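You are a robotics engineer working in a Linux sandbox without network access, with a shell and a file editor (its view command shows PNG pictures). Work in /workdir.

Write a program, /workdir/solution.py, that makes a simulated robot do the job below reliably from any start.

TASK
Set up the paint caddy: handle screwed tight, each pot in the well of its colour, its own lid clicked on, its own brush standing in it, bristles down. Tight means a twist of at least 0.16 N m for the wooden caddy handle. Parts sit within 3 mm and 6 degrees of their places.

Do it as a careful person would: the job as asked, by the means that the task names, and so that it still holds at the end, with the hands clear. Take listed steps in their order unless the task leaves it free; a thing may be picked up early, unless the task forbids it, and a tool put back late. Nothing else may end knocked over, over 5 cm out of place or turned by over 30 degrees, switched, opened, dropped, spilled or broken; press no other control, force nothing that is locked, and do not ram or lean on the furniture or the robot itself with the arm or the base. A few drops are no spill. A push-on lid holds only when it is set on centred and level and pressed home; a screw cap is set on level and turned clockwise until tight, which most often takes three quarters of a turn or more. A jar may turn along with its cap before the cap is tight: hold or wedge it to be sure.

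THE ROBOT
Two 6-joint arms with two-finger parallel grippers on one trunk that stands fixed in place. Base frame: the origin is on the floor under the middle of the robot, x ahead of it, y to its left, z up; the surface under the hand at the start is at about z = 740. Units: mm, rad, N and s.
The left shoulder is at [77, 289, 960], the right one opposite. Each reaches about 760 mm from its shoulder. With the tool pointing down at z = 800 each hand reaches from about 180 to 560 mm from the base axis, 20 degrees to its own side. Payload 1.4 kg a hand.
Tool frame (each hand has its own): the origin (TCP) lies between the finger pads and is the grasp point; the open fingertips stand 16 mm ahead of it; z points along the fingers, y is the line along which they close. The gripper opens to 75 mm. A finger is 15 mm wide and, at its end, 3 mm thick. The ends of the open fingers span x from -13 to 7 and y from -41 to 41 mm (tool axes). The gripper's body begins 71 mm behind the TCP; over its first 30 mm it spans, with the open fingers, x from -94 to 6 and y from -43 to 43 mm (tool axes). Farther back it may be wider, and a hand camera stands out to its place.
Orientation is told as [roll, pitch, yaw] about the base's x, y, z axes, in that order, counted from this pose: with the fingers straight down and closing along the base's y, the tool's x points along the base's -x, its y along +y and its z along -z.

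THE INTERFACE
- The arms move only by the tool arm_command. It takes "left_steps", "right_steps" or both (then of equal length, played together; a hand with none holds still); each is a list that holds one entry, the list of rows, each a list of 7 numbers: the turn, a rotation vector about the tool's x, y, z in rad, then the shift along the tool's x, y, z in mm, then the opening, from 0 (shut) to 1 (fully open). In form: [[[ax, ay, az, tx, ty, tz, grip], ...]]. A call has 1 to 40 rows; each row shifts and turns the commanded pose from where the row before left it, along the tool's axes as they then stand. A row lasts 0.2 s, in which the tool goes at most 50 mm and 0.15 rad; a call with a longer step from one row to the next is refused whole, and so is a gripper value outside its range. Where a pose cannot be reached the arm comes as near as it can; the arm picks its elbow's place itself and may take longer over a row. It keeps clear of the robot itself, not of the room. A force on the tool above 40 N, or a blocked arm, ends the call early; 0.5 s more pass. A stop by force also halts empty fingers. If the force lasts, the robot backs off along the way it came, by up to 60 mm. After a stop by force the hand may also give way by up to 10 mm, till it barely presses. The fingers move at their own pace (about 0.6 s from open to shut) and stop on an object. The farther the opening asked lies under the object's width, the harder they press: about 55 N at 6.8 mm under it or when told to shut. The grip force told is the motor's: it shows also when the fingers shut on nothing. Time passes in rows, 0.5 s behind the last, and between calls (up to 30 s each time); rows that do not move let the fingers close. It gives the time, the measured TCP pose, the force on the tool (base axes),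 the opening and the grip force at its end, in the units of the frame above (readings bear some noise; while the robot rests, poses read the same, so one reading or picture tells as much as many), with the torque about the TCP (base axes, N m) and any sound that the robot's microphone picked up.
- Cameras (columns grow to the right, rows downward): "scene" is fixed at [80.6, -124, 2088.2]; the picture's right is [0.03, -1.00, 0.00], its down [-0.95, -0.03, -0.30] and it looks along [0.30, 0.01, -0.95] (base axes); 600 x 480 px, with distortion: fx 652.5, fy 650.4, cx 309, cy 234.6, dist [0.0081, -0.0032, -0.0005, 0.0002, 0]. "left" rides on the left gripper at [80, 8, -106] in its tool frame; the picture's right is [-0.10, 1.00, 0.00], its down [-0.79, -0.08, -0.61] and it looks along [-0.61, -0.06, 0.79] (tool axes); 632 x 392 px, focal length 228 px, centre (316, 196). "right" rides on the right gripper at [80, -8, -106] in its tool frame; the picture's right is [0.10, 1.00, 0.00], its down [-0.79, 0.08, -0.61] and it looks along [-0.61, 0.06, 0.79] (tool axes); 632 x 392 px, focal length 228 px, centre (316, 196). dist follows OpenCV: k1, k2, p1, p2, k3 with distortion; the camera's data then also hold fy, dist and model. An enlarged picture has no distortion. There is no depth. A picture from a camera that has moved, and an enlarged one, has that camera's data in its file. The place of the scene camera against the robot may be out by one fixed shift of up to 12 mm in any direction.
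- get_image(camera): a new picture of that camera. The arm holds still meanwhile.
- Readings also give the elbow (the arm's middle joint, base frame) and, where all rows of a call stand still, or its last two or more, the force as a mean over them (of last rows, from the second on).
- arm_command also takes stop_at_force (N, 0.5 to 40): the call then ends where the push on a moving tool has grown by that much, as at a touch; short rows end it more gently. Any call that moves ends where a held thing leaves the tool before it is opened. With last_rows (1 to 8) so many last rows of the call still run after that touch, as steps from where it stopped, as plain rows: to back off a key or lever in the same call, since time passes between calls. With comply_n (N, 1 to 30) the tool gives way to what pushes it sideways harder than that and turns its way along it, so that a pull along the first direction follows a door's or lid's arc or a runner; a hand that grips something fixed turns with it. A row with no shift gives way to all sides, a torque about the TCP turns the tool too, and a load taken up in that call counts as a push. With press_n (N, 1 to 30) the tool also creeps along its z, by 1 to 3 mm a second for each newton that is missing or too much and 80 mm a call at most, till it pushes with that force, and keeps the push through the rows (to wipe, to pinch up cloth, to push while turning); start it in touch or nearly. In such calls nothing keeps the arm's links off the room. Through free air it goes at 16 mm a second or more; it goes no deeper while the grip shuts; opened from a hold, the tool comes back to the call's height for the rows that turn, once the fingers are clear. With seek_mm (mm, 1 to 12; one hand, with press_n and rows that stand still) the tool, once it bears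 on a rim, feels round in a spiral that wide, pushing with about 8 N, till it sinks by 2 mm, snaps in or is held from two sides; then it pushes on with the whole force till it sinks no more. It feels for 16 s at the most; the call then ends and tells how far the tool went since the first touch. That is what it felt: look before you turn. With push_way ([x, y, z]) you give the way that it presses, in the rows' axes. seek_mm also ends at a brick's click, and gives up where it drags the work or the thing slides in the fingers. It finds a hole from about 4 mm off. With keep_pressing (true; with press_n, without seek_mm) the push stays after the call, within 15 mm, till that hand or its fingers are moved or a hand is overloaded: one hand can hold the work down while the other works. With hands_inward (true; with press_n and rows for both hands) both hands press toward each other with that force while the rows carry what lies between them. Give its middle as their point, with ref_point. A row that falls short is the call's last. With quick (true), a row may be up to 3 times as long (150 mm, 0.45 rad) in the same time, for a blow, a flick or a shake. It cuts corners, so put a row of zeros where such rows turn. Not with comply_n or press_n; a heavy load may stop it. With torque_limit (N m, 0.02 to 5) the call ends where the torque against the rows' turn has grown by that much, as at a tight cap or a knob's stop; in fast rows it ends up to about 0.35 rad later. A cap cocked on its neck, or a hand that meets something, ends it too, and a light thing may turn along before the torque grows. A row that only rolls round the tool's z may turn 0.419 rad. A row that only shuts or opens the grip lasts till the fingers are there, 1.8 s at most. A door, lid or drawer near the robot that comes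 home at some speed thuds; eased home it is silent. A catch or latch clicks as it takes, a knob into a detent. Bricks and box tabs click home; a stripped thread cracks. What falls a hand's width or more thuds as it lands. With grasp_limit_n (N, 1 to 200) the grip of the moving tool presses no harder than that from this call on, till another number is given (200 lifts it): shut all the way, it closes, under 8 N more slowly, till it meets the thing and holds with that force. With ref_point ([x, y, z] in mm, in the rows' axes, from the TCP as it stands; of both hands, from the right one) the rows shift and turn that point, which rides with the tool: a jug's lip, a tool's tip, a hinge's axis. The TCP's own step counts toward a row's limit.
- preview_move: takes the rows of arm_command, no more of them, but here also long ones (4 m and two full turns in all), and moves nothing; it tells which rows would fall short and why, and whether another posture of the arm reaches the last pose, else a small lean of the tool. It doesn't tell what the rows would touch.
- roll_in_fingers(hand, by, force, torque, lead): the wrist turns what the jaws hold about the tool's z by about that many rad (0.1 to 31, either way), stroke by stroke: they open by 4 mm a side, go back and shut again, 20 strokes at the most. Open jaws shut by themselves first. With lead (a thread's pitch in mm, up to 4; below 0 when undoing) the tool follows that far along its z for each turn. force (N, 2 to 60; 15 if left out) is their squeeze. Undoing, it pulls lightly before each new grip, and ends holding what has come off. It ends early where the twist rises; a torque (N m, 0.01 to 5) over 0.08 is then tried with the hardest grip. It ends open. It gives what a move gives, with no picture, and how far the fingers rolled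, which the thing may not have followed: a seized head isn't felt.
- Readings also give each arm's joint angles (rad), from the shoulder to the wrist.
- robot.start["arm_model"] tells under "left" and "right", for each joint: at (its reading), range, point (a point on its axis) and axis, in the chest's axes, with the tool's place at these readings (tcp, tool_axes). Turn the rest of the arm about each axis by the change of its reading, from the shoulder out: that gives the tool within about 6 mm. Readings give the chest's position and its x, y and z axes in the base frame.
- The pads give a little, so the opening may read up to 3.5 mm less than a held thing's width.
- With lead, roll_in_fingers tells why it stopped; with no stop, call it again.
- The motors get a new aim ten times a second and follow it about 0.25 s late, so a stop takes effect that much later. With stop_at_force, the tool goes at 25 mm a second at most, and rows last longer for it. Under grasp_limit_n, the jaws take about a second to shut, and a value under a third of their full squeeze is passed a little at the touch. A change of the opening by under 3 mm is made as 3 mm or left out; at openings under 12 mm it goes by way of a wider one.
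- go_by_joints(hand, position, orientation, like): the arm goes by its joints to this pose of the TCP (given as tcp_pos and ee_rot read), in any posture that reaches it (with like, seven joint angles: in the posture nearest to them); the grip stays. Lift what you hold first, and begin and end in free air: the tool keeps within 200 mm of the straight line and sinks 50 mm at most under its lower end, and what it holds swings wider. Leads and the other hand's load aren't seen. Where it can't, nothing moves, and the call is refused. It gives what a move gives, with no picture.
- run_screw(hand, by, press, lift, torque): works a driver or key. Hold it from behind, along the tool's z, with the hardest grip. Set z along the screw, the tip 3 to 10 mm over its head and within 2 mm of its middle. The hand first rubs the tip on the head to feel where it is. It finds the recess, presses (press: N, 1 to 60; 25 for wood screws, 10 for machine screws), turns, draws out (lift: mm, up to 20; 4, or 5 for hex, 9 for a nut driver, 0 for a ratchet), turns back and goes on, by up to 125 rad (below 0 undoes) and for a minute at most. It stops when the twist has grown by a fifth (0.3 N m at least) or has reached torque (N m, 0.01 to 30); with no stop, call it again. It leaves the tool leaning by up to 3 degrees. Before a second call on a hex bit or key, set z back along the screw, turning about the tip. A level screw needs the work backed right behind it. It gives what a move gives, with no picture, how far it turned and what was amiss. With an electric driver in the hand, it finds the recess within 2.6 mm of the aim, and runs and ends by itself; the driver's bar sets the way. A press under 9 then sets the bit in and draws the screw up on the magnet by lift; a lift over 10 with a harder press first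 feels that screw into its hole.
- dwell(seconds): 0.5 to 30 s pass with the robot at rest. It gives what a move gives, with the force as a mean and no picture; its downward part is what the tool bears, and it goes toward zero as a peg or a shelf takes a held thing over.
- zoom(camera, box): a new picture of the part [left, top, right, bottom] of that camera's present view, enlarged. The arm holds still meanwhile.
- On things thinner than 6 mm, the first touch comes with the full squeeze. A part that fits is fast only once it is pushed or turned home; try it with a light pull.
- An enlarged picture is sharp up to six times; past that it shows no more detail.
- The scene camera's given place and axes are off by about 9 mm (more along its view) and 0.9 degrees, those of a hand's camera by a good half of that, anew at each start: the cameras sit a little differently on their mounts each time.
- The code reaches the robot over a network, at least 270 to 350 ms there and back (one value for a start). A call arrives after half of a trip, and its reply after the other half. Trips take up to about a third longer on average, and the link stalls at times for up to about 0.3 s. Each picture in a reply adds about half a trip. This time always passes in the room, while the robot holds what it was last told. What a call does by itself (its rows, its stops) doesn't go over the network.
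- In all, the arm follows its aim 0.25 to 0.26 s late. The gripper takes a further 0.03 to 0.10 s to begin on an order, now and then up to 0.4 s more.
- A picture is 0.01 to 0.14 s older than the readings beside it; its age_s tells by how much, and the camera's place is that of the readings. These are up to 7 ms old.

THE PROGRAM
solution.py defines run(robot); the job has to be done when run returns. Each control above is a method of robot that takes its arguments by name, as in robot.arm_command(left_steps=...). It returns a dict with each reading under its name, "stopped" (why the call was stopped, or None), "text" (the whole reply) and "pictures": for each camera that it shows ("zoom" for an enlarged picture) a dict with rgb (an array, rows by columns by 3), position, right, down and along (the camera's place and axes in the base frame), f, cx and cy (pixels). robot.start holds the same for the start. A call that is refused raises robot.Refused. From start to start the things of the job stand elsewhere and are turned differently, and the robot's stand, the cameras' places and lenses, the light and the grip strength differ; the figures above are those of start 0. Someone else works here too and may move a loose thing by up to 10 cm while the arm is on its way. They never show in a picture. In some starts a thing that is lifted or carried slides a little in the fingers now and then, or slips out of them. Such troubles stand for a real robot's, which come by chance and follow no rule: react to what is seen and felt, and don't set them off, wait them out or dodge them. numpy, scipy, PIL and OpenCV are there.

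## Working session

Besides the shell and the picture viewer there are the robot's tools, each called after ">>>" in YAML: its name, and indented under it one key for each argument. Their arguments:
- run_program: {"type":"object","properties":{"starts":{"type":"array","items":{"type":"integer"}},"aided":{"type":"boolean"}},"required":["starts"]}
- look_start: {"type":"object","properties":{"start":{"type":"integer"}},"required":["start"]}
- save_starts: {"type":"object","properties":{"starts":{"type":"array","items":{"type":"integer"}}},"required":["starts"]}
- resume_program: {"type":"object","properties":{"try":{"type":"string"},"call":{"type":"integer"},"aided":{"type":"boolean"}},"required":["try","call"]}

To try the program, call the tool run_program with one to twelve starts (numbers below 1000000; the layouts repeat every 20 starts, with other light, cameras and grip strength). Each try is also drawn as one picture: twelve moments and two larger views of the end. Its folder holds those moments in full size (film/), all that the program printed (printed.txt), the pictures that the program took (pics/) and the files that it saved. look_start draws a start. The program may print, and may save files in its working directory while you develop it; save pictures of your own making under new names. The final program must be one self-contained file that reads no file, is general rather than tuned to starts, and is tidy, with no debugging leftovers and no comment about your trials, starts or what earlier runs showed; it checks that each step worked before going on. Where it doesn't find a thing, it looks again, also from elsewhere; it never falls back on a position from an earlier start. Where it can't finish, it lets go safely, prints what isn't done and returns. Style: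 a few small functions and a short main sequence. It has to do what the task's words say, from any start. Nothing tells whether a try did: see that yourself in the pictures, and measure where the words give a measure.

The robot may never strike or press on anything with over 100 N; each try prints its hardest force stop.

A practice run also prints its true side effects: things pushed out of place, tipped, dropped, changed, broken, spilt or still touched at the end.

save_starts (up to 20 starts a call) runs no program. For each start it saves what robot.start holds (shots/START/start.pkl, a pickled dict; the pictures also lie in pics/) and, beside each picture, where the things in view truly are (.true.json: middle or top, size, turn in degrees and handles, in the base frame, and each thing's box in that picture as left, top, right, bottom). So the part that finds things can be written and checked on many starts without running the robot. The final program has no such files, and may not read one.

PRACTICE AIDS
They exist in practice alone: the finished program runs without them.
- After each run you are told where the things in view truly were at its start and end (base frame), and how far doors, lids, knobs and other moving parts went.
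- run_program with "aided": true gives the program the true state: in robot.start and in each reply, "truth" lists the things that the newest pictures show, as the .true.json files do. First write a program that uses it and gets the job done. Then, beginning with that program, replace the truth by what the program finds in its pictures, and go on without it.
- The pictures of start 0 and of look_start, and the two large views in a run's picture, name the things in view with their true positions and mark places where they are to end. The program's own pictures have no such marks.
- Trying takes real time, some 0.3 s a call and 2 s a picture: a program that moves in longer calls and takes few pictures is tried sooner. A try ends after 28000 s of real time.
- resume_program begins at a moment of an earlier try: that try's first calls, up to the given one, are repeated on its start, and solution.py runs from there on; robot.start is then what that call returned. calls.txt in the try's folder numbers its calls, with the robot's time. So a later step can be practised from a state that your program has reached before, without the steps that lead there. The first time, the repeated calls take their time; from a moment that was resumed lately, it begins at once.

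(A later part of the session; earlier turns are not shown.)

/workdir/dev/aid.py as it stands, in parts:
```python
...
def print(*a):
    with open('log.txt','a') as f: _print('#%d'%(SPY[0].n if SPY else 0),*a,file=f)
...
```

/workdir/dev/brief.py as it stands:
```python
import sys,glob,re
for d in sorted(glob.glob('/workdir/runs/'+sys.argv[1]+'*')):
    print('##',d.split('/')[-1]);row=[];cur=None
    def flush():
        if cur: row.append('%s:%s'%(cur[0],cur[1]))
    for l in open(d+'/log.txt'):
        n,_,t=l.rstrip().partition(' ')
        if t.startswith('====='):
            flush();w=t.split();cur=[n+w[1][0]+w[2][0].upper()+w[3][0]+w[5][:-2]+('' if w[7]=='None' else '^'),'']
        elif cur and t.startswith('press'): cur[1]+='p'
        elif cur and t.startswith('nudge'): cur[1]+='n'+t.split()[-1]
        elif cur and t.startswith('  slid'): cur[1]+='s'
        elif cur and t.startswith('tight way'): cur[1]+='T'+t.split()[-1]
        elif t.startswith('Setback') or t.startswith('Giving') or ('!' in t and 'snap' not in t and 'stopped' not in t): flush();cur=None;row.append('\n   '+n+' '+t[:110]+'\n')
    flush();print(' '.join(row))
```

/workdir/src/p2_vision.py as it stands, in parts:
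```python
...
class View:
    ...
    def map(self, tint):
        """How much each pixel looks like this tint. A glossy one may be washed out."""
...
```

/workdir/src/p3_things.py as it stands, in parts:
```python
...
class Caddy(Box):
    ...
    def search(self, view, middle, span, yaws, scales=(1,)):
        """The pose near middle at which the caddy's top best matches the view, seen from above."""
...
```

>>> run_program:
  starts: [122,123,124,125,127,128,131,132]
  aided: true

```text
start 122: the program ran to its end; ended at 1481 s after 730 calls; force stops 0; side effects: none; picture: runs/042_start122/film.png
truly, at the start (base frame, mm): paint caddy middle [472.0, 36.0, 764.0], turned -92.0 degrees; red paint pot middle [529.0, 262.0, 771.0], turned -19.0 degrees; red chubby brush middle [433.0, -250.0, 822.0], turned -78.0 degrees; yellow paint pot middle [520.0, 428.0, 771.0], turned 75.0 degrees; yellow chubby brush middle [442.0, -295.0, 822.0], turned -78.0 degrees; green paint pot middle [652.0, 279.0, 771.0], turned -166.0 degrees; green chubby brush middle [452.0, -340.0, 822.0], turned -78.0 degrees; blue paint pot middle [612.0, 116.0, 771.0], turned 43.0 degrees; blue chubby brush middle [423.0, -205.0, 822.0], turned -78.0 degrees; wooden caddy handle middle [273.0, 174.0, 757.0], turned -115.0 degrees; red funnel lid middle [331.0, -96.0, 751.0], turned -93.0 degrees; yellow funnel lid middle [435.0, 363.0, 751.0], turned 174.0 degrees; green funnel lid middle [365.0, 170.0, 751.0], turned 73.0 degrees; blue funnel lid middle [598.0, -60.0, 751.0], turned 64.0 degrees; brush block middle [438.0, -273.0, 764.0], turned -78.0 degrees
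truly, at the end (base frame, mm): paint caddy middle [472.0, 34.0, 764.0], turned -92.0 degrees; red paint pot middle [483.0, 170.0, 779.0], turned -29.0 degrees; red chubby brush middle [483.0, 170.0, 826.0], turned -38.0 degrees; yellow paint pot middle [480.0, 96.0, 779.0], turned 111.0 degrees; yellow chubby brush middle [481.0, 98.0, 827.0], turned 4.0 degrees; green paint pot middle [475.0, -28.0, 779.0], turned -140.0 degrees; green chubby brush middle [475.0, -29.0, 827.0], turned -38.0 degrees; blue paint pot middle [473.0, -103.0, 779.0], turned -7.0 degrees; blue chubby brush middle [475.0, -103.0, 827.0], turned -69.0 degrees; wooden caddy handle middle [478.0, 34.0, 827.0], turned -164.0 degrees; red funnel lid middle [483.0, 170.0, 811.0], turned -53.0 degrees; yellow funnel lid middle [480.0, 96.0, 811.0], turned 83.0 degrees; green funnel lid middle [475.0, -28.0, 811.0], turned 71.0 degrees; blue funnel lid middle [473.0, -103.0, 811.0], turned 48.0 degrees; brush block middle [438.0, -273.0, 764.0], turned -78.0 degrees
Not done: []

start 123: the program ran to its end; ended at 1894 s after 879 calls; force stops 0; side effects: none; picture: runs/042_start123/film.png
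truly, at the start (base frame, mm): paint caddy middle [493.0, 29.0, 764.0], turned -87.0 degrees; red paint pot middle [330.0, 402.0, 771.0], turned 50.0 degrees; red chubby brush middle [532.0, -258.0, 822.0], turned -69.0 degrees; yellow paint pot middle [579.0, 453.0, 771.0], turned -60.0 degrees; yellow chubby brush middle [549.0, -301.0, 822.0], turned -69.0 degrees; green paint pot middle [277.0, 184.0, 771.0], turned 11.0 degrees; green chubby brush middle [565.0, -344.0, 822.0], turned -69.0 degrees; blue paint pot middle [586.0, 273.0, 771.0], turned 176.0 degrees; blue chubby brush middle [516.0, -215.0, 822.0], turned -69.0 degrees; wooden caddy handle middle [638.0, -109.0, 757.0], turned -54.0 degrees; red funnel lid middle [309.0, -100.0, 751.0], turned 134.0 degrees; yellow funnel lid middle [473.0, 262.0, 751.0], turned 53.0 degrees; green funnel lid middle [425.0, -205.0, 751.0], turned 43.0 degrees; blue funnel lid middle [371.0, 135.0, 751.0], turned -137.0 degrees; brush block middle [541.0, -280.0, 764.0], turned -69.0 degrees
truly, at the end (base frame, mm): paint caddy middle [493.0, 28.0, 764.0], turned -87.0 degrees; red paint pot middle [493.0, 165.0, 779.0], turned 12.0 degrees; red chubby brush middle [493.0, 165.0, 826.0], turned -42.0 degrees; yellow paint pot middle [496.0, 91.0, 779.0], turned -139.0 degrees; yellow chubby brush middle [498.0, 90.0, 827.0], turned 30.0 degrees; green paint pot middle [502.0, -34.0, 779.0], turned 22.0 degrees; green chubby brush middle [501.0, -34.0, 827.0], turned -5.0 degrees; blue paint pot middle [505.0, -109.0, 779.0], turned 126.0 degrees; blue chubby brush middle [507.0, -108.0, 827.0], turned -54.0 degrees; wooden caddy handle middle [499.0, 28.0, 827.0], turned 39.0 degrees; red funnel lid middle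 [493.0, 165.0, 811.0], turned 173.0 degrees; yellow funnel lid middle [496.0, 91.0, 811.0], turned 38.0 degrees; green funnel lid middle [502.0, -34.0, 811.0], turned 85.0 degrees; blue funnel lid middle [505.0, -109.0, 811.0], turned -158.0 degrees
Setback: a part slipped from the fingers
Setback: the fingers missed the handle
Not done: []

start 124: the program ran to its end; ended at 1511 s after 717 calls; force stops 0; side effects: none; picture: runs/042_start124/film.png
truly, at the start (base frame, mm): paint caddy middle [480.0, 0.0, 764.0], turned -90.0 degrees; red paint pot middle [506.0, 296.0, 771.0], turned 59.0 degrees; yellow paint pot middle [269.0, 166.0, 771.0], turned -125.0 degrees; yellow chubby brush middle [458.0, -365.0, 822.0], turned -88.0 degrees; green paint pot middle [395.0, 453.0, 771.0], turned -49.0 degrees; green chubby brush middle [460.0, -411.0, 822.0], turned -88.0 degrees; blue paint pot middle [334.0, 256.0, 771.0], turned 93.0 degrees; blue chubby brush middle [455.0, -274.0, 822.0], turned -88.0 degrees; wooden caddy handle middle [592.0, 13.0, 757.0], turned -20.0 degrees; red funnel lid middle [409.0, 268.0, 751.0], turned 169.0 degrees; yellow funnel lid middle [612.0, 154.0, 751.0], turned 147.0 degrees; green funnel lid middle [354.0, -277.0, 751.0], turned -140.0 degrees; blue funnel lid middle [363.0, 126.0, 751.0], turned -127.0 degrees; brush block middle [457.0, -342.0, 764.0], turned -88.0 degrees
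truly, at the end (base frame, mm): paint caddy middle [480.0, -1.0, 764.0], turned -90.0 degrees; red paint pot middle [486.0, 135.0, 779.0], turned 33.0 degrees; red chubby brush middle [486.0, 134.0, 827.0], turned -46.0 degrees; yellow paint pot middle [486.0, 61.0, 779.0], turned -7.0 degrees; yellow chubby brush middle [487.0, 62.0, 827.0], turned -4.0 degrees; green paint pot middle [486.0, -63.0, 779.0], turned -19.0 degrees; green chubby brush middle [486.0, -63.0, 826.0], turned -39.0 degrees; blue paint pot middle [485.0, -139.0, 779.0], turned 51.0 degrees; blue chubby brush middle [485.0, -139.0, 827.0], turned -71.0 degrees; wooden caddy handle middle [486.0, -1.0, 827.0], turned 10.0 degrees; red funnel lid middle [486.0, 135.0, 811.0], turned 149.0 degrees; yellow funnel lid middle [486.0, 61.0, 811.0], turned 116.0 degrees; green funnel lid middle [486.0, -63.0, 811.0], turned -69.0 degrees; blue funnel lid middle [485.0, -139.0, 811.0], turned -152.0 degrees; brush block middle [457.0, -342.0, 764.0], turned -88.0 degrees
Not done: []

start 125: the program ran to its end; ended at 1563 s after 760 calls; force stops 0; side effects: none; picture: runs/042_start125/film.png
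truly, at the start (base frame, mm): paint caddy middle [471.0, 58.0, 764.0], turned 91.0 degrees; red paint pot middle [268.0, 303.0, 771.0], turned -165.0 degrees; red chubby brush middle [545.0, -282.0, 822.0], turned -83.0 degrees; yellow paint pot middle [597.0, 525.0, 771.0], turned -129.0 degrees; yellow chubby brush middle [551.0, -328.0, 822.0], turned -83.0 degrees; green paint pot middle [541.0, 395.0, 771.0], turned 57.0 degrees; green chubby brush middle [556.0, -373.0, 822.0], turned -83.0 degrees; blue paint pot middle [360.0, 160.0, 771.0], turned 112.0 degrees; blue chubby brush middle [539.0, -236.0, 822.0], turned -83.0 degrees; wooden caddy handle middle [342.0, -117.0, 757.0], turned -107.0 degrees; red funnel lid middle [633.0, -154.0, 751.0], turned 1.0 degrees; yellow funnel lid middle [425.0, 289.0, 751.0], turned 175.0 degrees; green funnel lid middle [435.0, -255.0, 751.0], turned -9.0 degrees; blue funnel lid middle [624.0, 167.0, 751.0], turned 104.0 degrees; brush block middle [548.0, -305.0, 764.0], turned -83.0 degrees
truly, at the end (base frame, mm): paint caddy middle [471.0, 57.0, 764.0], turned 91.0 degrees; red paint pot middle [468.0, -81.0, 779.0], turned 83.0 degrees; red chubby brush middle [470.0, -79.0, 827.0], turned -57.0 degrees; yellow paint pot middle [466.0, -5.0, 779.0], turned -139.0 degrees; yellow chubby brush middle [468.0, -4.0, 827.0], turned -3.0 degrees; green paint pot middle [464.0, 118.0, 779.0], turned -7.0 degrees; green chubby brush middle [463.0, 119.0, 826.0], turned -56.0 degrees; blue paint pot middle [463.0, 194.0, 779.0], turned 169.0 degrees; blue chubby brush middle [464.0, 194.0, 827.0], turned -58.0 degrees; wooden caddy handle middle [465.0, 57.0, 827.0], turned -23.0 degrees; red funnel lid middle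 [468.0, -81.0, 811.0], turned 28.0 degrees; yellow funnel lid middle [466.0, -5.0, 811.0], turned 165.0 degrees; green funnel lid middle [464.0, 118.0, 811.0], turned -2.0 degrees; blue funnel lid middle [463.0, 194.0, 811.0], turned 118.0 degrees
Not done: []

start 127: the program ran to its end; ended at 1507 s after 734 calls; force stops 0; side effects: none; picture: runs/042_start127/film.png
truly, at the start (base frame, mm): paint caddy middle [459.0, -57.0, 764.0], turned -91.0 degrees; red paint pot middle [396.0, 249.0, 771.0], turned -36.0 degrees; red chubby brush middle [509.0, -369.0, 822.0], turned -107.0 degrees; yellow paint pot middle [531.0, 333.0, 771.0], turned -46.0 degrees; yellow chubby brush middle [496.0, -413.0, 822.0], turned -107.0 degrees; green paint pot middle [575.0, 46.0, 771.0], turned -127.0 degrees; green chubby brush middle [482.0, -457.0, 822.0], turned -107.0 degrees; blue paint pot middle [616.0, -66.0, 771.0], turned 147.0 degrees; blue chubby brush middle [522.0, -325.0, 822.0], turned -107.0 degrees; wooden caddy handle middle [652.0, -312.0, 757.0], turned 153.0 degrees; red funnel lid middle [589.0, -208.0, 751.0], turned 21.0 degrees; yellow funnel lid middle [299.0, 117.0, 751.0], turned 112.0 degrees; green funnel lid middle [351.0, -443.0, 751.0], turned -15.0 degrees; blue funnel lid middle [336.0, -90.0, 751.0], turned 164.0 degrees; brush block middle [502.0, -391.0, 764.0], turned -107.0 degrees
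truly, at the end (base frame, mm): paint caddy middle [460.0, -58.0, 764.0], turned -91.0 degrees; red paint pot middle [469.0, 78.0, 779.0], turned -54.0 degrees; red chubby brush middle [468.0, 77.0, 826.0], turned -60.0 degrees; yellow paint pot middle [467.0, 4.0, 779.0], turned -118.0 degrees; yellow chubby brush middle [468.0, 5.0, 827.0], turned 0.0 degrees; green paint pot middle [465.0, -120.0, 779.0], turned -156.0 degrees; green chubby brush middle [465.0, -120.0, 826.0], turned -66.0 degrees; blue paint pot middle [463.0, -196.0, 779.0], turned 121.0 degrees; blue chubby brush middle [463.0, -196.0, 827.0], turned -84.0 degrees; wooden caddy handle middle [466.0, -58.0, 827.0], turned 116.0 degrees; red funnel lid middle [469.0, 78.0, 811.0], turned 44.0 degrees; yellow funnel lid middle [467.0, 4.0, 811.0], turned 94.0 degrees; green funnel lid middle [465.0, -120.0, 811.0], turned 90.0 degrees; blue funnel lid middle [463.0, -196.0, 811.0], turned 144.0 degrees; brush block middle [502.0, -391.0, 764.0], turned -107.0 degrees
Not done: []

start 128: the program ran to its end; ended at 1744 s after 823 calls; force stops 0; side effects: none; picture: runs/042_start128/film.png
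truly, at the start (base frame, mm): paint caddy middle [560.0, -290.0, 764.0], turned -91.0 degrees; red paint pot middle [309.0, 279.0, 771.0], turned 3.0 degrees; red chubby brush middle [460.0, -292.0, 822.0], turned -90.0 degrees; yellow paint pot middle [553.0, 188.0, 771.0], turned -124.0 degrees; yellow chubby brush middle [460.0, -338.0, 822.0], turned -90.0 degrees; green paint pot middle [637.0, 220.0, 771.0], turned -46.0 degrees; green chubby brush middle [460.0, -384.0, 822.0], turned -90.0 degrees; blue paint pot middle [512.0, 378.0, 771.0], turned 95.0 degrees; blue chubby brush middle [460.0, -246.0, 822.0], turned -90.0 degrees; wooden caddy handle middle [275.0, -122.0, 757.0], turned -98.0 degrees; red funnel lid middle [397.0, 109.0, 751.0], turned 151.0 degrees; yellow funnel lid middle [496.0, 85.0, 751.0], turned -169.0 degrees; green funnel lid middle [280.0, 42.0, 751.0], turned -127.0 degrees; blue funnel lid middle [496.0, -2.0, 751.0], turned -20.0 degrees; brush block middle [460.0, -315.0, 764.0], turned -90.0 degrees
truly, at the end (base frame, mm): paint caddy middle [561.0, -290.0, 764.0], turned -91.0 degrees; red paint pot middle [569.0, -154.0, 779.0], turned -56.0 degrees; red chubby brush middle [571.0, -153.0, 826.0], turned -72.0 degrees; yellow paint pot middle [568.0, -229.0, 779.0], turned 175.0 degrees; yellow chubby brush middle [570.0, -228.0, 827.0], turned -31.0 degrees; green paint pot middle [566.0, -353.0, 779.0], turned -73.0 degrees; green chubby brush middle [566.0, -353.0, 826.0], turned -84.0 degrees; blue paint pot middle [565.0, -428.0, 779.0], turned 11.0 degrees; blue chubby brush middle [564.0, -428.0, 827.0], turned -109.0 degrees; wooden caddy handle middle [567.0, -290.0, 827.0], turned -60.0 degrees;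 red funnel lid middle [569.0, -154.0, 811.0], turned 128.0 degrees; yellow funnel lid middle [568.0, -229.0, 811.0], turned 101.0 degrees; green funnel lid middle [566.0, -353.0, 811.0], turned -134.0 degrees; blue funnel lid middle [565.0, -428.0, 811.0], turned -33.0 degrees; brush block middle [460.0, -315.0, 764.0], turned -90.0 degrees
Setback: a part slipped from the fingers
Not done: []

start 131: the program ran to its end; ended at 1486 s after 714 calls; force stops 0; side effects: none; picture: runs/042_start131/film.png
truly, at the start (base frame, mm): paint caddy middle [450.0, 32.0, 764.0], turned -103.0 degrees; red paint pot middle [421.0, 338.0, 771.0], turned 103.0 degrees; red chubby brush middle [426.0, -340.0, 822.0], turned -62.0 degrees; yellow paint pot middle [270.0, 314.0, 771.0], turned 16.0 degrees; yellow chubby brush middle [448.0, -380.0, 822.0], turned -62.0 degrees; green paint pot middle [585.0, 75.0, 771.0], turned -70.0 degrees; green chubby brush middle [470.0, -420.0, 822.0], turned -62.0 degrees; blue paint pot middle [559.0, 331.0, 771.0], turned 106.0 degrees; blue chubby brush middle [404.0, -299.0, 822.0], turned -62.0 degrees; wooden caddy handle middle [597.0, -190.0, 757.0], turned -75.0 degrees; red funnel lid middle [604.0, -76.0, 751.0], turned -127.0 degrees; yellow funnel lid middle [282.0, -63.0, 751.0], turned 165.0 degrees; green funnel lid middle [314.0, -187.0, 751.0], turned 106.0 degrees; blue funnel lid middle [309.0, 66.0, 751.0], turned 20.0 degrees; brush block middle [437.0, -360.0, 764.0], turned -62.0 degrees
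truly, at the end (base frame, mm): paint caddy middle [450.0, 31.0, 764.0], turned -103.0 degrees; red paint pot middle [487.0, 162.0, 779.0], turned 78.0 degrees; red chubby brush middle [486.0, 162.0, 826.0], turned -45.0 degrees; yellow paint pot middle [470.0, 89.0, 779.0], turned -6.0 degrees; yellow chubby brush middle [471.0, 91.0, 827.0], turned -3.0 degrees; green paint pot middle [441.0, -31.0, 779.0], turned -77.0 degrees; green chubby brush middle [440.0, -32.0, 827.0], turned -8.0 degrees; blue paint pot middle [424.0, -104.0, 779.0], turned 38.0 degrees; blue chubby brush middle [424.0, -104.0, 827.0], turned -32.0 degrees; wooden caddy handle middle [456.0, 29.0, 827.0], turned -65.0 degrees; red funnel lid middle [487.0, 162.0, 811.0], turned -91.0 degrees; yellow funnel lid middle [470.0, 89.0, 811.0], turned 121.0 degrees; green funnel lid middle [441.0, -31.0, 811.0], turned 152.0 degrees; blue funnel lid middle [424.0, -104.0, 811.0], turned -6.0 degrees; brush block middle [437.0, -360.0, 764.0], turned -62.0 degrees
Not done: []

start 132: the program ran to its end; ended at 1531 s after 723 calls; force stops 0; side effects: none; picture: runs/042_start132/film.png
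truly, at the start (base frame, mm): paint caddy middle [530.0, 0.0, 764.0], turned -90.0 degrees; red paint pot middle [512.0, 400.0, 771.0], turned 93.0 degrees; red chubby brush middle [518.0, -344.0, 822.0], turned -119.0 degrees; yellow paint pot middle [409.0, 218.0, 771.0], turned 1.0 degrees; yellow chubby brush middle [495.0, -384.0, 822.0], turned -119.0 degrees; green paint pot middle [639.0, 170.0, 771.0], turned -163.0 degrees; green chubby brush middle [473.0, -424.0, 822.0], turned -119.0 degrees; blue paint pot middle [634.0, 16.0, 771.0], turned 148.0 degrees; blue chubby brush middle [540.0, -303.0, 822.0], turned -119.0 degrees; wooden caddy handle middle [419.0, 66.0, 757.0], turned -93.0 degrees; red funnel lid middle [421.0, -59.0, 751.0], turned 40.0 degrees; yellow funnel lid middle [502.0, 272.0, 751.0], turned -170.0 degrees; green funnel lid middle [397.0, -168.0, 751.0], turned 16.0 degrees; blue funnel lid middle [320.0, 109.0, 751.0], turned -132.0 degrees; brush block middle [507.0, -364.0, 764.0], turned -119.0 degrees
truly, at the end (base frame, mm): paint caddy middle [532.0, -2.0, 764.0], turned -90.0 degrees; red paint pot middle [538.0, 136.0, 779.0], turned 63.0 degrees; red chubby brush middle [538.0, 137.0, 826.0], turned -47.0 degrees; yellow paint pot middle [538.0, 61.0, 779.0], turned -55.0 degrees; yellow chubby brush middle [540.0, 62.0, 827.0], turned -35.0 degrees; green paint pot middle [537.0, -64.0, 779.0], turned -88.0 degrees; green chubby brush middle [540.0, -63.0, 827.0], turned -77.0 degrees; blue paint pot middle [538.0, -139.0, 779.0], turned -141.0 degrees; blue chubby brush middle [537.0, -140.0, 827.0], turned -101.0 degrees; wooden caddy handle middle [538.0, -2.0, 827.0], turned 127.0 degrees; red funnel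 lid middle [538.0, 136.0, 811.0], turned 69.0 degrees; yellow funnel lid middle [538.0, 61.0, 811.0], turned 134.0 degrees; green funnel lid middle [537.0, -64.0, 811.0], turned 55.0 degrees; blue funnel lid middle [538.0, -139.0, 811.0], turned -169.0 degrees; brush block middle [507.0, -364.0, 764.0], turned -119.0 degrees
Not done: []
```

```bash
cd /workdir; python3 dev/brief.py 042 | cut -c1-330 | head -70
```

```text
## 042_start122
#98bHl36^: #116bHl15:ppn0.34 #361rPl8:sssp #385yPl8:p #409gPl52:p #432bPl30:p #456rLl15:pp #489yLl15:pp #522gLr23:p #550bLr30:pp #582rBr52:p #607yBr38:p #632gBr23:p #657bBr23:p
## 042_start123
#99bHr27^: 
   #109 Setback: a part slipped from the fingers
 #157bHl23:sp 
   #268 Setback: the fingers missed the handle
 #433rPl15:p #457yPl30:p #481gPr30:p #505bPl38:p #531rLl15:p #557yLl15:pp #590gLr23:p #618bLr15:pp #652rBr75:p #677yBr45:pp #709gBr30:p #734bBr23:p #807yBl29:sssp
## 042_start124
#97bHr37^:ss #117bHl23:ppn0.34 #345rPl8:p #369yPl0:p #393gPl60:p #418bPr38:p #443rLl15:pp #477yLl30:pp #509gLr15:pp #543bLr15:p #570rBr52:p #595yBr38:p #620gBr23:p #645bBr23:p
## 042_start125
#98bHr15^: #116bHl15:ppppn0.38 #368rPl23:p #392yPl60:p #416gPl0:p #440bPl0:p #464rLr30:sp #491yLl15:sp #521gLr15^: #541gLl15:ppp #578bLl30:p #604rBr23:p #630yBr30:p #655gBr45:p #680bBr52:pp
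## 042_start127
#98bHr47^: #117bHl14^: #136bHr15:ppn0.38 #372rPl15:p #397yPl30:p #421gPr45:sp #445bPr38:T0.1sp #469rLr30:pp #501yLl23:p #529gLr15:p #559bLr15:p #587rBr38:p #612yBr30:p #637gBr23:p #662bBr15:p
## 042_start128
#125bHr22^: #144bHr23:pn0.53 #368rPr45:p #392yPr60:p #416gPl38^: #436gPr38:p #461bPl15^: #481bPr23:p #506rLr23: 
   #517 Setback: a part slipped from the fingers
 #565rLr23:p #591yLr30:sssp #619gLr30:p #647bLr23:p #674rBr38:p #699yBr30:p #724gBr30:p #749bBr30:p
## 042_start131
#98bHr33^: #117bHl15:pn0.58 #339rPl8:p #363yPl8:p #387gPr45:p #411bPl23:p #437rLr30^: #456rLl15:p #485yLl15:T1.1p #512gLr15:T2.0p #541bLr15:p #567rBr52:p #592yBr38:p #617gBr23:p #642bBr15:p
## 042_start132
#98bHl20^: #117bHl38:spspppn0.35 #363rPl15:p #387yPl30:p #411gPl52:T2.1p #435bPl60:p #459rLl15:p #487yLl23:pp #520gLr23:p #548bLr15:p #575rBr75:p #600yBr45:p #625gBr30:p #650bBr30:p
```

```bash
cd /workdir; f=runs/042_start123/log.txt; grep -E "^#(1[6-9][0-9]|2[0-9][0-9]|3[0-9][0-9]|4[0-3][0-9]) " $f | grep -vE "caddy [0-9]|round|found (red|yel|gre|blu|brush)|locate" | cut -c1-170 | tail -62; grep -E "^#(80[0-9]|81[0-9]) " $f | cut -c1-170 | head -32
```

```text
#161 see brown handle 152 0.91 [-0.6 -1.1 -0.3] [331.2  18.5 793. ] ([333.0, 18.0, 795.0], -43.0, 0)
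#163 at [-0.9  0.3  0.8] [0.1 0.4 0.8]
#164 width 34.8
#166   slid? 55 0.37 [0.6 1.5 0.4 1.7 0.1] 141 0.95
#166 held brown handle 141 0.95 [  3.5   0.2 -21.1] [ 0.8 -1.2] [334.1  18.6 814.2] 1.6 ([336.0, 19.0, 816.0], -37.0, 2)
#169 held brown handle 145 0.92 [ 0.1 -0.1 -0.1] [0. 0.] [496.8  31.  858.4] 0.4 ([498.0, 29.0, 860.0], 39.0, 1)
#170    stray [-0.5  0.5 -0. ] [0. 0. 0.]
#172 held brown handle 148 0.94 [ 0.1 -0.  -0.1] [ 0. -0.] [496.2  30.7 845.4] 0.3 ([497.0, 30.0, 845.0], 39.0, 1)
#173 down 10 [-0.   0.2  8.4] [ 3.2 -2.  -0.2]
#174 press [-0.7  1.2  2. ] [ 2.4 -1.5 -0.3]
#182 stroke [5. 0. 8. 4. 2. 9. 7.] [-1.4 -0.9 -3. ] [-3.1  1.1  4. ] 34.5
#186     ([499.0, 29.0, 831.0], -62.0, 0)
#195 stroke [6. 7. 3. 2. 7. 6. 5.] [-0.1 -1.2 -1.6] [-2.5  0.5  3.7] 34.8
#199     ([499.0, 29.0, 831.0], -161.0, 0)
#208 stroke [4. 9. 4. 7. 7. 9. 7.] [-0.6  1.9 -2.4] [-3.2  1.4  3.9] 34.6
#212     ([499.0, 29.0, 831.0], 99.0, 0)
#221 stroke [6. 5. 8. 5. 5. 4. 4.] [-0.3  0.7 -1. ] [-2.8  1.7  4.9] 34.5
#225     ([499.0, 29.0, 830.0], 1.0, 0)
#234 stroke [ 6.  7.  7. 11.  8.  5.  7.] [ 0.1 -0.3 -1.7] [-2.6  0.9  4.1] 34.8
#238     ([499.0, 29.0, 830.0], -99.0, 0)
#247 stroke [9. 5. 7. 6. 4. 4. 8.] [ 0.4 -0.5 -2. ] [-2.7  1.   4.4] 34.5
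#251     ([499.0, 29.0, 830.0], 162.0, 0)
#260 stroke [3. 8. 6. 8. 6. 8. 6.] [ 0.2 -0.6 -1.9] [-1.9  0.4  5.3] 34.8
#264     ([499.0, 29.0, 829.0], 63.0, 0)
#268 Setback: the fingers missed the handle
#316   found brown handle [496.7  29.8 828.2] 1.0 ([499.0, 29.0, 829.0], 63.0, 0) 755 0.88 
#316 perched yellow brush 219 [ 547.2 -300.7  843.1] [(389, 0.78), (378, 0.65)]
#316 perched yellow brush 99 [750.9  42.9 800.6] [(389, 0.78), (378, 0.65), (272, 0.46), (204, 0.37)]
#316 perched yellow brush 70 [749.9 192.1 804. ] [(389, 0.78), (378, 0.65), (272, 0.46), (204, 0.37), (264, 0.48), (185, 0.35)]
#316 perched yellow brush 68 [449.   93.4 781.1] [(272, 0.46), (204, 0.37), (264, 0.48), (185, 0.35), (174, 0.31), (104, 0.32)]
#316 perched yellow brush 219 [ 547.2 -300.7  843.1] [(389, 0.78), (378, 0.65)]
#316 perched yellow brush 99 [750.9  42.9 800.6] [(389, 0.78), (378, 0.65), (272, 0.46), (204, 0.37)]
#316 perched yellow brush 70 [749.9 192.1 804. ] [(389, 0.78), (378, 0.65), (272, 0.46), (204, 0.37), (264, 0.48), (185, 0.35)]
#316 perched yellow brush 68 [449.   93.4 781.1] [(272, 0.46), (204, 0.37), (264, 0.48), (185, 0.35), (174, 0.31), (104, 0.32)]
#318 see brown handle 140 0.84 [-2.5  1.5 -0.8] [498.1  31.6 827.4] ([499.0, 29.0, 829.0], 63.0, 0)
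#320 see brown handle 141 0.83 [ 0.9 -1.3 -0.1] [496.8  30.6 827.3] ([499.0, 29.0, 829.0], 63.0, 0)
#322 at [-0.4 -0.6 -0.6] [ 2.5 -1.6 -0.3]
#323 width 35.0
#331 stroke [5. 7. 5. 6. 4. 5. 3.] [-0.9  0.5 -5.1] [-2.8  0.9  3.1] 35.1
#335     ([499.0, 29.0, 829.0], -36.0, 0)
#346 stroke [11.  3.  7.  5.  4.  7.  6.] [ 0.7 -2.5  1.6] [-2.6  0.5  5.1] 34.8
#350     ([499.0, 29.0, 828.0], -135.0, 0)
#361 stroke [6. 5. 6. 6. 5. 8. 6.] [-0.5  2.5 -4. ] [-2.3  0.9  3.2] 35.1
#365     ([499.0, 29.0, 828.0], 126.0, 0)
#376 stroke [11.  7.  7.  7.  8.  7.  6.] [-0.7  0.7 -1.7] [-2.1  0.7  4.3] 35.0
#380     ([499.0, 29.0, 828.0], 26.0, 0)
#389 stroke [5. 3. 5. 5. 7. 4. 5.] [-0.1 -0.5 -1.4] [-2.2  1.2  4.5] 35.0
#393     ([499.0, 29.0, 827.0], -72.0, 0)
#402 stroke [6. 7. 6. 7. 6. 4. 6.] [-0.9  0.6 -3.7] [-2.3  0.8  4. ] 35.1
#406     ([499.0, 29.0, 827.0], -172.0, 0)
#415 stroke [ 5.  8. 11.  5.  7.  7.  6.] [-0.5 -0.2 -0.6] [-2.6  1.2  4.6] 34.8
#419     ([499.0, 28.0, 827.0], 88.0, 0)
#428 nudge [  8.  16.  18.  34. -34. -46.] 0.46
#433 CHECK brown handle 135 0.82 [ 0.6  0.6 -1.3] [ 0.2 -0.1] ([499.0, 28.0, 827.0], 39.0, 0)
#433 ===== red pot left tilt 15.0 stop None 
#436 see red pot 112 1.0 [ 1.2  2.  -1. ] [327.7 404.4 770. ] ([330.0, 402.0, 771.0], 50.0, 0)
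#438 see red pot 112 1.0 [-0.1 -0.3 -0.3] [327.6 404.1 769.8] ([330.0, 402.0, 771.0], 50.0, 0)
#807   seated brown handle 805 0.94 [-0.2  0.3 -0.4] ([499.0, 28.0, 827.0], 39.0, 0)
#807   seated red pot 36 0.84 [ 0.4 -0.4  0. ] ([493.0, 165.0, 779.0], 12.0, 0)
#807   seated yellow pot 51 0.88 [ 0.1 -0.   0. ] ([496.0, 90.0, 779.0], -139.0, 0)
#807   seated green pot 43 0.73 [ 0.3 -0.2  0. ] ([502.0, -34.0, 779.0], 22.0, 0)
#807   seated blue pot 54 0.89 [ 0.6 -0.4  0. ] ([505.0, -109.0, 779.0], 126.0, 0)
#807   seated red lid 316 0.9 [ 0.8  0.  -0.1] ([493.0, 165.0, 811.0], 173.0, 0)
#807   seated yellow lid 236 0.86 [-0.5  0.2  0.3] ([496.0, 90.0, 811.0], 38.0, 0)
#807   seated green lid 305 0.92 [ 0.6 -0.4  0.2] ([502.0, -34.0, 811.0], 85.0, 0)
#807   seated blue lid 293 0.9 [ 0.8 -0.2 -0.9] ([505.0, -109.0, 811.0], -158.0, 0)
#807   seated red brush 383 0.96 [0.5 0.2 0.3] ([493.0, 165.0, 826.0], -42.0, 0)
#807   seated yellow brush 130 0.3 [ 2.  -0.   7.9] ([497.0, 94.0, 826.0], 10.0, 11)
#807   seated green brush 395 0.98 [ 1.4 -2.   0.4] ([501.0, -34.0, 827.0], -5.0, 1)
#807   seated blue brush 364 0.95 [ 1.  -3.2  0. ] ([507.0, -108.0, 827.0], -54.0, 4)
#807   found brush block [ 540.5 -278.9  788. ] 1.0 ([541.0, -280.0, 764.0], -69.0, 0) 550 0.95 
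#807 locate yellow brush [(0.47, 216, 0.56), (0.18, 142, 0.24), (0.17, 43, 0.12), (0.12, 131, 0.22)]
#807 locate yellow brush [(0.47, 216, 0.56), (0.18, 142, 0.24), (0.17, 43, 0.12), (0.12, 131, 0.22)]
#807 locate yellow brush [(0.47, 216, 0.56), (0.18, 142, 0.24), (0.17, 43, 0.12), (0.12, 131, 0.22)]
#807 perched yellow brush 188 [496.9 103.3 870.5] [(393, 0.96)]
#807 perched yellow brush 88 [748.   42.9 801.8] [(393, 0.96)]
#807 perched yellow brush 84 [750.2 190.8 804.2] [(393, 0.96)]
#807 perched yellow brush 64 [449.3  89.5 780.6] [(393, 0.96)]
#807   found yellow brush [494.4  94.9 825. ] 0.98 ([497.0, 94.0, 826.0], 10.0, 11) 393 0.96 thorough
#807 ===== yellow brush left tilt 29.0 stop None 
#809 see yellow brush 82 0.98 [ 3.3 -2.7  1.6] [493.2  98.2 826.1] ([497.0, 94.0, 826.0], 10.0, 11)
#811 see yellow brush 81 0.96 [-0.2  0.7 -0.1] [492.8  97.7 826.1] ([497.0, 94.0, 826.0], 10.0, 11)
#813 at [-0.   1.3 -0.5] [0.2 0.1 0.5]
#814 width 14.3
#816   slid? 81 1.0 [-2.4  1.4 -0.1  0.9  1.1] 82 1.0
#816 held yellow brush 81 1.0 [-3.5  2.1 -0.1] [1.1 1.2] [495.8  96.1 926.7] 11.2 ([499.0, 95.0, 927.0], 10.0, 10)
#819   slid? 84 1.0 [-2.3  1.3  0.1  1.   1.3] 82 1.0
#819 held yellow brush 84 1.0 [-3.5  1.9  0.2] [1.1 1.4] [494.8  92.1 928.5] 0.4 ([498.0, 90.0, 929.0], 30.0, 1)
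#819 caddy 221 0.97 [-0.1 -0.2  0.4] [490.7  29.4 772. ] -87.3 ([493.0, 28.0, 764.0], -87.0, 0)
```

```bash
cd /workdir; cat > dev/br.py <<'EOF'
import sys,re,glob,numpy as np
from collections import Counter
C=Counter();rows=[]
for g in sys.argv[1:]:
  for f in sorted(glob.glob('/workdir/runs/'+g+'/log.txt')):
    L=open(f).read().split('\n');o=[]
    for c in ('red','yellow','green','blue'):
        ck=[l for l in L if 'CHECK %s brush'%c in l];se=[l for l in L if 'seated %s brush'%c in l];po=[l for l in L if 'seated %s lid'%c in l]
        if not ck or not se: continue
        t=lambda l:eval(l[l.index('(['):])
        a,b,p=t(ck[-1]),t(se[-1]),t(po[-1])
        m=re.search(r'brush (\d+) ([\d.]+) \[(.*?)\] \[(.*?)\]',ck[-1])
        o.append('%s %d/%d d%.1f s%.0f'%(c[0],a[2],b[2],np.hypot(*(np.array(b[0])-p[0])[:2]),np.hypot(*map(float,m[4].split()))))
        C[b[2]]+=1
    if o: print(f.split('/')[-2],' | '.join(o))
print(sorted(C.items()))
EOF
python3 dev/br.py '03[678]*' '04[12]*'
```

```text
036_start60 r 0/0 d0.0 s1 | y 0/0 d1.0 s1 | g 4/4 d2.2 s2 | b 1/1 d1.0 s0
036_start63 r 0/0 d1.4 s0 | y 0/0 d1.0 s1 | g 4/4 d2.8 s2 | b 4/4 d2.0 s2
036_start68 r 4/4 d2.2 s1 | y 5/5 d2.0 s2 | g 0/0 d1.4 s1 | b 11/11 d4.1 s5
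036_start69 r 0/0 d1.4 s0 | y 5/5 d2.8 s2 | g 1/1 d1.0 s1 | b 10/10 d4.2 s4
036_start74 r 3/3 d2.0 s1 | y 4/4 d2.2 s1 | g 0/0 d0.0 s1 | b 1/1 d1.0 s0
036_start76 r 0/0 d1.4 s0 | y 1/0 d1.4 s1 | g 0/0 d0.0 s1 | b 2/2 d0.0 s0
037_start81 r 0/0 d1.4 s2 | y 4/4 d1.4 s1 | g 4/4 d1.4 s3 | b 5/5 d2.2 s4
037_start84 r 1/1 d0.0 s2 | y 3/3 d1.4 s1 | g 3/3 d2.0 s2 | b 4/4 d2.2 s3
037_start85 r 1/1 d1.0 s1 | y 4/4 d2.0 s2 | g 0/0 d1.4 s1 | b 0/0 d1.0 s1
037_start93 r 6/7 d3.2 s2 | y 5/5 d2.2 s1 | g 2/2 d0.0 s1 | b 1/1 d0.0 s1
037_start97 r 0/0 d1.0 s1 | y 0/0 d0.0 s1 | g 1/1 d1.0 s0 | b 1/1 d1.0 s1
037_start99 r 0/0 d1.0 s0 | y 11/10 d2.8 s3 | g 3/3 d2.0 s2 | b 5/5 d2.8 s3
038_start106 r 2/2 d1.4 s1 | y 1/0 d1.0 s1 | g 0/0 d0.0 s1 | b 0/0 d1.0 s2
038_start119 r 1/0 d1.0 s1 | y 0/0 d0.0 s2 | g 1/1 d1.0 s0 | b 2/2 d0.0 s1
038_start86 r 1/1 d1.0 s1 | y 1/1 d1.0 s1 | g 3/3 d2.2 s2 | b 2/2 d1.4 s1
038_start87 r 4/4 d2.2 s2 | y 5/5 d2.2 s2 | g 11/11 d3.6 s5 | b 0/0 d1.0 s1
038_start90 r 0/0 d1.0 s0 | y 0/0 d1.4 s1 | g 4/4 d2.0 s2 | b 4/4 d2.2 s2
038_start98 r 2/1 d0.0 s1 | y 4/4 d2.2 s1 | g 0/0 d0.0 s1 | b 3/3 d2.0 s1
041_start90 r 0/0 d0.0 s1 | y 0/0 d0.0 s1 | g 4/4 d2.2 s2 | b 0/0 d1.0 s0
042_start122 r 0/0 d0.0 s1 | y 4/4 d2.2 s1 | g 1/1 d1.0 s0 | b 3/3 d2.0 s2
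042_start123 r 0/0 d0.0 s0 | y 4/4 d2.2 s1 | g 1/1 d1.0 s0 | b 4/4 d2.2 s2
042_start124 r 1/0 d1.0 s2 | y 4/4 d1.4 s1 | g 0/0 d0.0 s0 | b 1/1 d0.0 s0
042_start125 r 4/4 d2.8 s3 | y 4/4 d2.2 s2 | g 0/0 d1.4 s1 | b 1/1 d1.0 s1
042_start127 r 0/0 d1.4 s1 | y 4/4 d1.4 s2 | g 0/0 d0.0 s0 | b 2/2 d0.0 s1
042_start128 r 5/5 d2.2 s2 | y 3/3 d2.2 s1 | g 0/0 d0.0 s0 | b 1/1 d1.0 s0
042_start131 r 0/0 d1.0 s1 | y 4/4 d2.2 s2 | g 1/1 d1.4 s1 | b 2/2 d0.0 s1
042_start132 r 0/0 d1.0 s0 | y 4/4 d2.2 s1 | g 4/4 d3.2 s2 | b 1/1 d1.4 s1
[(0, 38), (1, 19), (2, 7), (3, 8), (4, 24), (5, 7), (7, 1), (10, 2), (11, 2)]
```

```bash
cd /workdir; s(){ awk -v p="===== $2 brush" 'index($0,p){f=1;n++} f&&n==1{print} /CHECK/{if(f&&n==1)exit}' runs/$1/log.txt | grep -vE "caddy [0-9]| see |width| at " | cut -c1-150 | tail -${3:-9}; echo; }; s 036_start68 blue; s 036_start69 blue; s 037_start99 yellow; s 038_start87 green; s 042_start123 yellow 16; s 042_start124 yellow; s 042_start124 green
```

```text
#767 held blue brush 78 1.0 [1.5 1.2 0.9] [1. 0.] [ 473.3 -249.   883.2] 1.9 ([460.0, -248.0, 884.0], -90.0, 1)
#770 held blue brush 78 1.0 [1.3 1.1 0.9] [0.9 0.3] [ 577.6 -431.3  926.6] 0.8 ([565.0, -430.0, 927.0], -109.0, 2)
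#771    stray [-0.8  0.3 -0. ] [ 0.  0. -0.]
#773 held blue brush 79 1.0 [1.4 1.  0.9] [0.8 0.3] [ 578.2 -429.3  912.7] 0.7 ([566.0, -427.0, 912.0], -109.0, 2)
#774 down 60 [-1.4 -0.5 59.8] [ 2.4 -0.1  0.2]
#775 down 30 [-1.3  0.7 29.3] [ 0.2 -0.4  0.5]
#776 down 3 [0.6 1.  4.2] [ 0.3 -0.2  0.7]
#777 press [-0.9  0.1  2.5] [ 2.6 -0.2  1.4]
#782 CHECK blue brush 83 1.0 [ 0.1 -2.2  2.2] [-4.8  1.4] ([569.0, -429.0, 826.0], -112.0, 11)

#795 held blue brush 82 1.0 [ 2.1 -0.5  2.7] [0.1 0.7] [ 656.8 -162.3  883.1] 1.3 ([658.0, -164.0, 883.0], -83.0, 0)
#798 held blue brush 81 1.0 [ 2.  -0.7  2.6] [-0.1  0.9] [517.7 -97.6 928.8] 0.5 ([519.0, -98.0, 929.0], -70.0, 1)
#799    stray [ 0.1 -0.  -0. ] [0. 0. 0.]
#801 held blue brush 81 1.0 [ 2.4 -0.7  2.5] [-0.   0.7] [518.4 -99.  914.2] 0.5 ([520.0, -99.0, 915.0], -70.0, 2)
#802 down 60 [-0.3  0.  60.7] [0.2 0.5 0.9]
#803 down 30 [ 0.8 -0.1 31.3] [0.1 0.4 1. ]
#804 down 3 [ 1.  -0.4  3.8] [ 0.1 -0.   0.6]
#805 press [-0.8 -1.3  2. ] [2.1 1.5 1.1]
#810 CHECK blue brush 65 0.8 [0.5 1.  0.4] [-2.9 -2.8] ([524.0, -96.0, 826.0], -72.0, 10)

#746 down 60 [ 1.6  0.1 66.2] [2.2 1.6 0.3]
#747 press [-4.5 -1.9 62.1] [1.7 1.3 1.1]
#748    stray [-1.6 -1.  -0. ] [0.1 0.6 0. ]
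#750 held yellow brush 82 1.0 [ 2.3 -0.9  0.2] [-0.7  0.1] [502.1 101.2 914.4] 0.5 ([500.0, 103.0, 915.0], -8.0, 1)
#751 down 60 [ 1.3 -1.6 61.6] [2.1 1.7 0.7]
#752 down 30 [-2.2 -0.  28.3] [ 0.3 -0.1  0.4]
#753 down 3 [ 0.2 -0.5  3. ] [0.2 0.2 0.6]
#754 press [ 0.1 -1.5  1.6] [1.6 2.3 1.2]
#759 CHECK yellow brush 78 0.94 [ 0.2 -0.5  2.1] [-1.4 -2.6] ([502.0, 106.0, 826.0], 4.0, 11)

#738 held green brush 83 1.0 [ 1.1  0.2 -0.3] [-0.1 -0.6] [ 484.8 -457.3  881.8] 1.6 ([481.0, -456.0, 881.0], -107.0, 0)
#742 held green brush 75 0.94 [ 0.4  0.4 -1.5] [0.5 1.2] [ 466.8 -118.4  927.8] 2.2 ([464.0, -114.0, 929.0], -67.0, 0)
#743    stray [ 0.3 -0.1  0. ] [0. 0. 0.]
#745 held green brush 72 0.92 [ 0.9  0.2 -1.4] [0.3 0.9] [ 470.7 -122.3  915.2] 1.7 ([468.0, -118.0, 916.0], -67.0, 1)
#746 down 60 [-0.3  0.8 60.8] [0.4 0.1 1. ]
#747 down 30 [ 1.7  0.5 32.5] [0.5 0.3 0.5]
#748 down 3 [1.  0.  4.3] [0.4 0.1 0.6]
#749 press [ 0.4 -0.3  0.3] [-0.9 -0.3  0.5]
#754 CHECK green brush 83 1.0 [ 1.4 -1.3  3.2] [-4.1 -2.9] ([467.0, -118.0, 826.0], -63.0, 11)

#677 ===== yellow brush right tilt 45.0 stop None 
#687 held yellow brush 85 1.0 [ 1.3  0.4 -0.4] [ 0.3 -0.1] [ 544.3 -302.6  880.6] 1.2 ([547.0, -303.0, 882.0], -69.0, 0)
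#690 held yellow brush 84 1.0 [ 1.2  0.3 -0.5] [0.3 0. ] [492.3  90.9 929. ] 0.4 ([496.0, 90.0, 930.0], 12.0, 2)
#691    stray [ 0.8 -0.2  0. ] [0. 0. 0.]
#693 held yellow brush 86 1.0 [ 1.2  0.3 -0.5] [0.3 0.1] [494.3  92.4 917.9] 0.3 ([498.0, 91.0, 917.0], 12.0, 2)
#694 down 60 [ 0.7 -0.2 61.8] [2.5 1.3 0.2]
#695 down 30 [-0.5 -0.3 30.1] [0.4 0.2 0.5]
#696 down 3 [ 2.3  5.7 14.6] [-0.2 -1.4  4.5]
#697 press [-0.8  1.  13.4] [ 0.6  0.8 -0.5]
#698    stray [-0.8  0.2  0. ] [-0.4  0.1  0. ]
#700 held yellow brush 82 1.0 [-1.9  0.4 -0.4] [ 0.2 -0. ] [491.4  91.8 920.5] 0.5 ([494.0, 92.0, 922.0], 12.0, 4)
#701 down 60 [ 1.2 -0.3 61.3] [2.4 1.9 0.7]
#702 down 30 [ 0.   1.2 31.5] [0.4 0.  1. ]
#703 down 3 [ 0.4 -0.4  5.3] [0.2 0.5 0.6]
#704 press [-0.7 -1.3 -0.2] [-0.8 -0.6  3.9]
#709 CHECK yellow brush 76 0.92 [ 0.2 -0.5  1.5] [-1.2 -3.2] ([498.0, 94.0, 826.0], 10.0, 11)

#604 held yellow brush 76 0.97 [ 0.2 -0.6 -0.2] [ 0.2 -0.4] [ 453.7 -368.5  882.4] 2.3 ([458.0, -364.0, 882.0], -87.0, 0)
#608 held yellow brush 75 0.97 [-0.1 -0.2  0.3] [ 0.2 -0.4] [482.   56.7 929.5] 0.4 ([484.0, 62.0, 930.0], -4.0, 2)
#609    stray [ 0.2 -1.6 -0. ] [0. 0. 0.]
#611 held yellow brush 75 0.96 [ 0.2 -0.5 -0. ] [ 0.1 -0.5] [483.5  53.7 914.1] 0.1 ([485.0, 58.0, 915.0], -4.0, 2)
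#612 down 60 [-0.5  0.3 61.9] [2.1 1.3 0.6]
#613 down 30 [-0.5  0.4 29. ] [0.5 0.3 0.8]
#614 down 3 [-0.2 -0.8  2.2] [0.1 0.1 1. ]
#615 press [ 0.1 -1.8 -1.3] [-0.4  0.2  5.2]
#620 CHECK yellow brush 81 0.99 [-0.1 -1.1  2.1] [-1.3 -0.6] ([487.0, 62.0, 827.0], -4.0, 4)

#629 held green brush 75 1.0 [ 0.1 -0.7  0.7] [-0.  -0.6] [ 454.  -416.6  885.2] 1.9 ([459.0, -413.0, 884.0], -88.0, 0)
#633 held green brush 74 1.0 [ 0.1 -0.9  0.3] [-0.  -0.1] [481.  -62.8 928. ] 0.4 ([482.0, -57.0, 928.0], -39.0, 2)
#634    stray [-0.7 -1.1 -0. ] [0. 0. 0.]
#636 held green brush 76 1.0 [ 0.1 -0.8  0.3] [-0.  -0.2] [484.3 -69.6 914. ] 0.5 ([487.0, -65.0, 914.0], -39.0, 2)
#637 down 60 [-0.8  1.4 61.3] [2.4 1.1 0.4]
#638 down 30 [ 0.4 -1.1 30.1] [-0.   0.1  0.8]
#639 down 3 [-0.6 -0.5  2.4] [0.1 0.  0.7]
#640 press [-0.9  0.2  0.3] [-1.9 -1.2  2.1]
#645 CHECK green brush 84 1.0 [ 0.7 -2.2  1.5] [-0.2 -0.1] ([486.0, -63.0, 826.0], -39.0, 0)
```

```bash
cd /workdir; cat > dev/br2.py <<'EOF'
import sys,re,glob,numpy as np
rows=[]
V=lambda s:np.array(s.split(),float)
for g in sys.argv[1:]:
  for f in sorted(glob.glob('/workdir/runs/'+g+'/log.txt')):
    L=open(f).read().split('\n')
    for i,l in enumerate(L):
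        if '=====' in l: head=l.split()
        if ' held ' in l: held=l
        if ' press ' in l: pr=l;
        if ' down 3 ' in l: dn=l
        if 'CHECK' in l and 'brush' in l and '([' in l:
            t=eval(l[l.index('(['):]);h=eval(held[held.index('(['):])
            p=re.findall(r'\[(.*?)\]',pr);d=re.findall(r'\[(.*?)\]',dn);e=V(re.findall(r'\[(.*?)\]',held)[2])
            rows.append((t[2],f.split('/')[-2][9:],head[2][0],head[4][0],head[6],h[2],V(p[0]),V(p[1]),V(d[0])[2],round(h[0][2]-e[2],1)))
for r in sorted(rows,key=lambda r:-r[0]):
    print(r[0],*r[1:5],'held',r[5],'lat %.1f z %.1f (%.1f) truez %.1f F %.1f/%.1f'%(np.hypot(*r[6][:2]),r[6][2],r[8],r[6][2]+r[9],np.hypot(*r[7][:2]),r[7][2]))
EOF
python3 dev/br2.py '03[678]*' '04[12]*' > /tmp/br.txt; head -14 /tmp/br.txt; python3 - <<'EOF'
import re,numpy as np
R=[l.split() for l in open('/tmp/br.txt')]
t=np.array([int(r[0]) for r in R]);g=lambda k:np.array([float(r[k]) for r in R])
F=np.array([[float(x) for x in r[-1].split('/')] for r in R])
for name,m in (('0-1',t<2),('2-3',(t>=2)&(t<4)),('4-5',(t>=4)&(t<6)),('big',t>=6)):
    print(name,m.sum(),'tilt %.0f held %.1f lat %.1f z %.1f truez %.1f'%tuple(g(k)[m].mean() for k in (4,6,8,10,13)),F[m].mean(0).round(1), 'colours',[sum(r[2]==c for r,mm in zip(R,m) if mm) for c in 'rygb'])
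EOF
```

```text
11 68 b r 30.0 held 2 lat 0.9 z 2.5 (4.2) truez 1.8 F 2.6/1.4
11 99 y r 45.0 held 1 lat 1.5 z 1.6 (3.0) truez 2.2 F 2.8/1.2
11 87 g r 23.0 held 1 lat 0.5 z 0.3 (4.3) truez 1.1 F 0.9/0.5
11 123 y r 45.0 held 4 lat 1.5 z -0.2 (5.3) truez 1.3 F 1.0/3.9
10 69 b r 45.0 held 2 lat 1.5 z 2.0 (3.8) truez 2.8 F 2.6/1.1
6 93 r r 45.0 held 3 lat 3.3 z -1.0 (3.0) truez -1.3 F 2.4/1.2
5 68 y r 30.0 held 3 lat 1.6 z 1.0 (3.9) truez 0.5 F 0.1/4.2
5 69 y r 45.0 held 1 lat 1.4 z 0.2 (4.7) truez 0.0 F 1.7/1.9
5 81 b r 15.0 held 2 lat 2.1 z 0.2 (3.8) truez -2.1 F 0.8/2.8
5 93 y r 45.0 held 2 lat 2.3 z 0.2 (2.5) truez 1.2 F 2.9/1.6
5 99 b r 23.0 held 2 lat 2.3 z 2.1 (3.8) truez 1.7 F 1.0/0.2
5 87 y r 30.0 held 3 lat 1.8 z 0.0 (3.4) truez 0.0 F 1.7/1.5
5 128 r r 38.0 held 3 lat 0.8 z -0.2 (2.6) truez 0.4 F 1.2/4.5
4 60 g r 30.0 held 2 lat 1.0 z -0.0 (2.5) truez -0.8 F 0.5/5.1
0-1 56 tilt 44 held 1.3 lat 1.3 z -0.3 truez -0.3 [1.2 3.4] colours [19, 9, 16, 12]
2-3 16 tilt 31 held 1.7 lat 1.7 z -0.2 truez -0.3 [0.9 3.3] colours [3, 2, 4, 7]
4-5 31 tilt 32 held 2.0 lat 1.8 z -0.0 truez -0.3 [1.2 3. ] colours [4, 15, 6, 6]
big 6 tilt 39 held 2.2 lat 1.5 z 0.9 truez 1.3 [2.1 1.5] colours [1, 2, 1, 2]
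```

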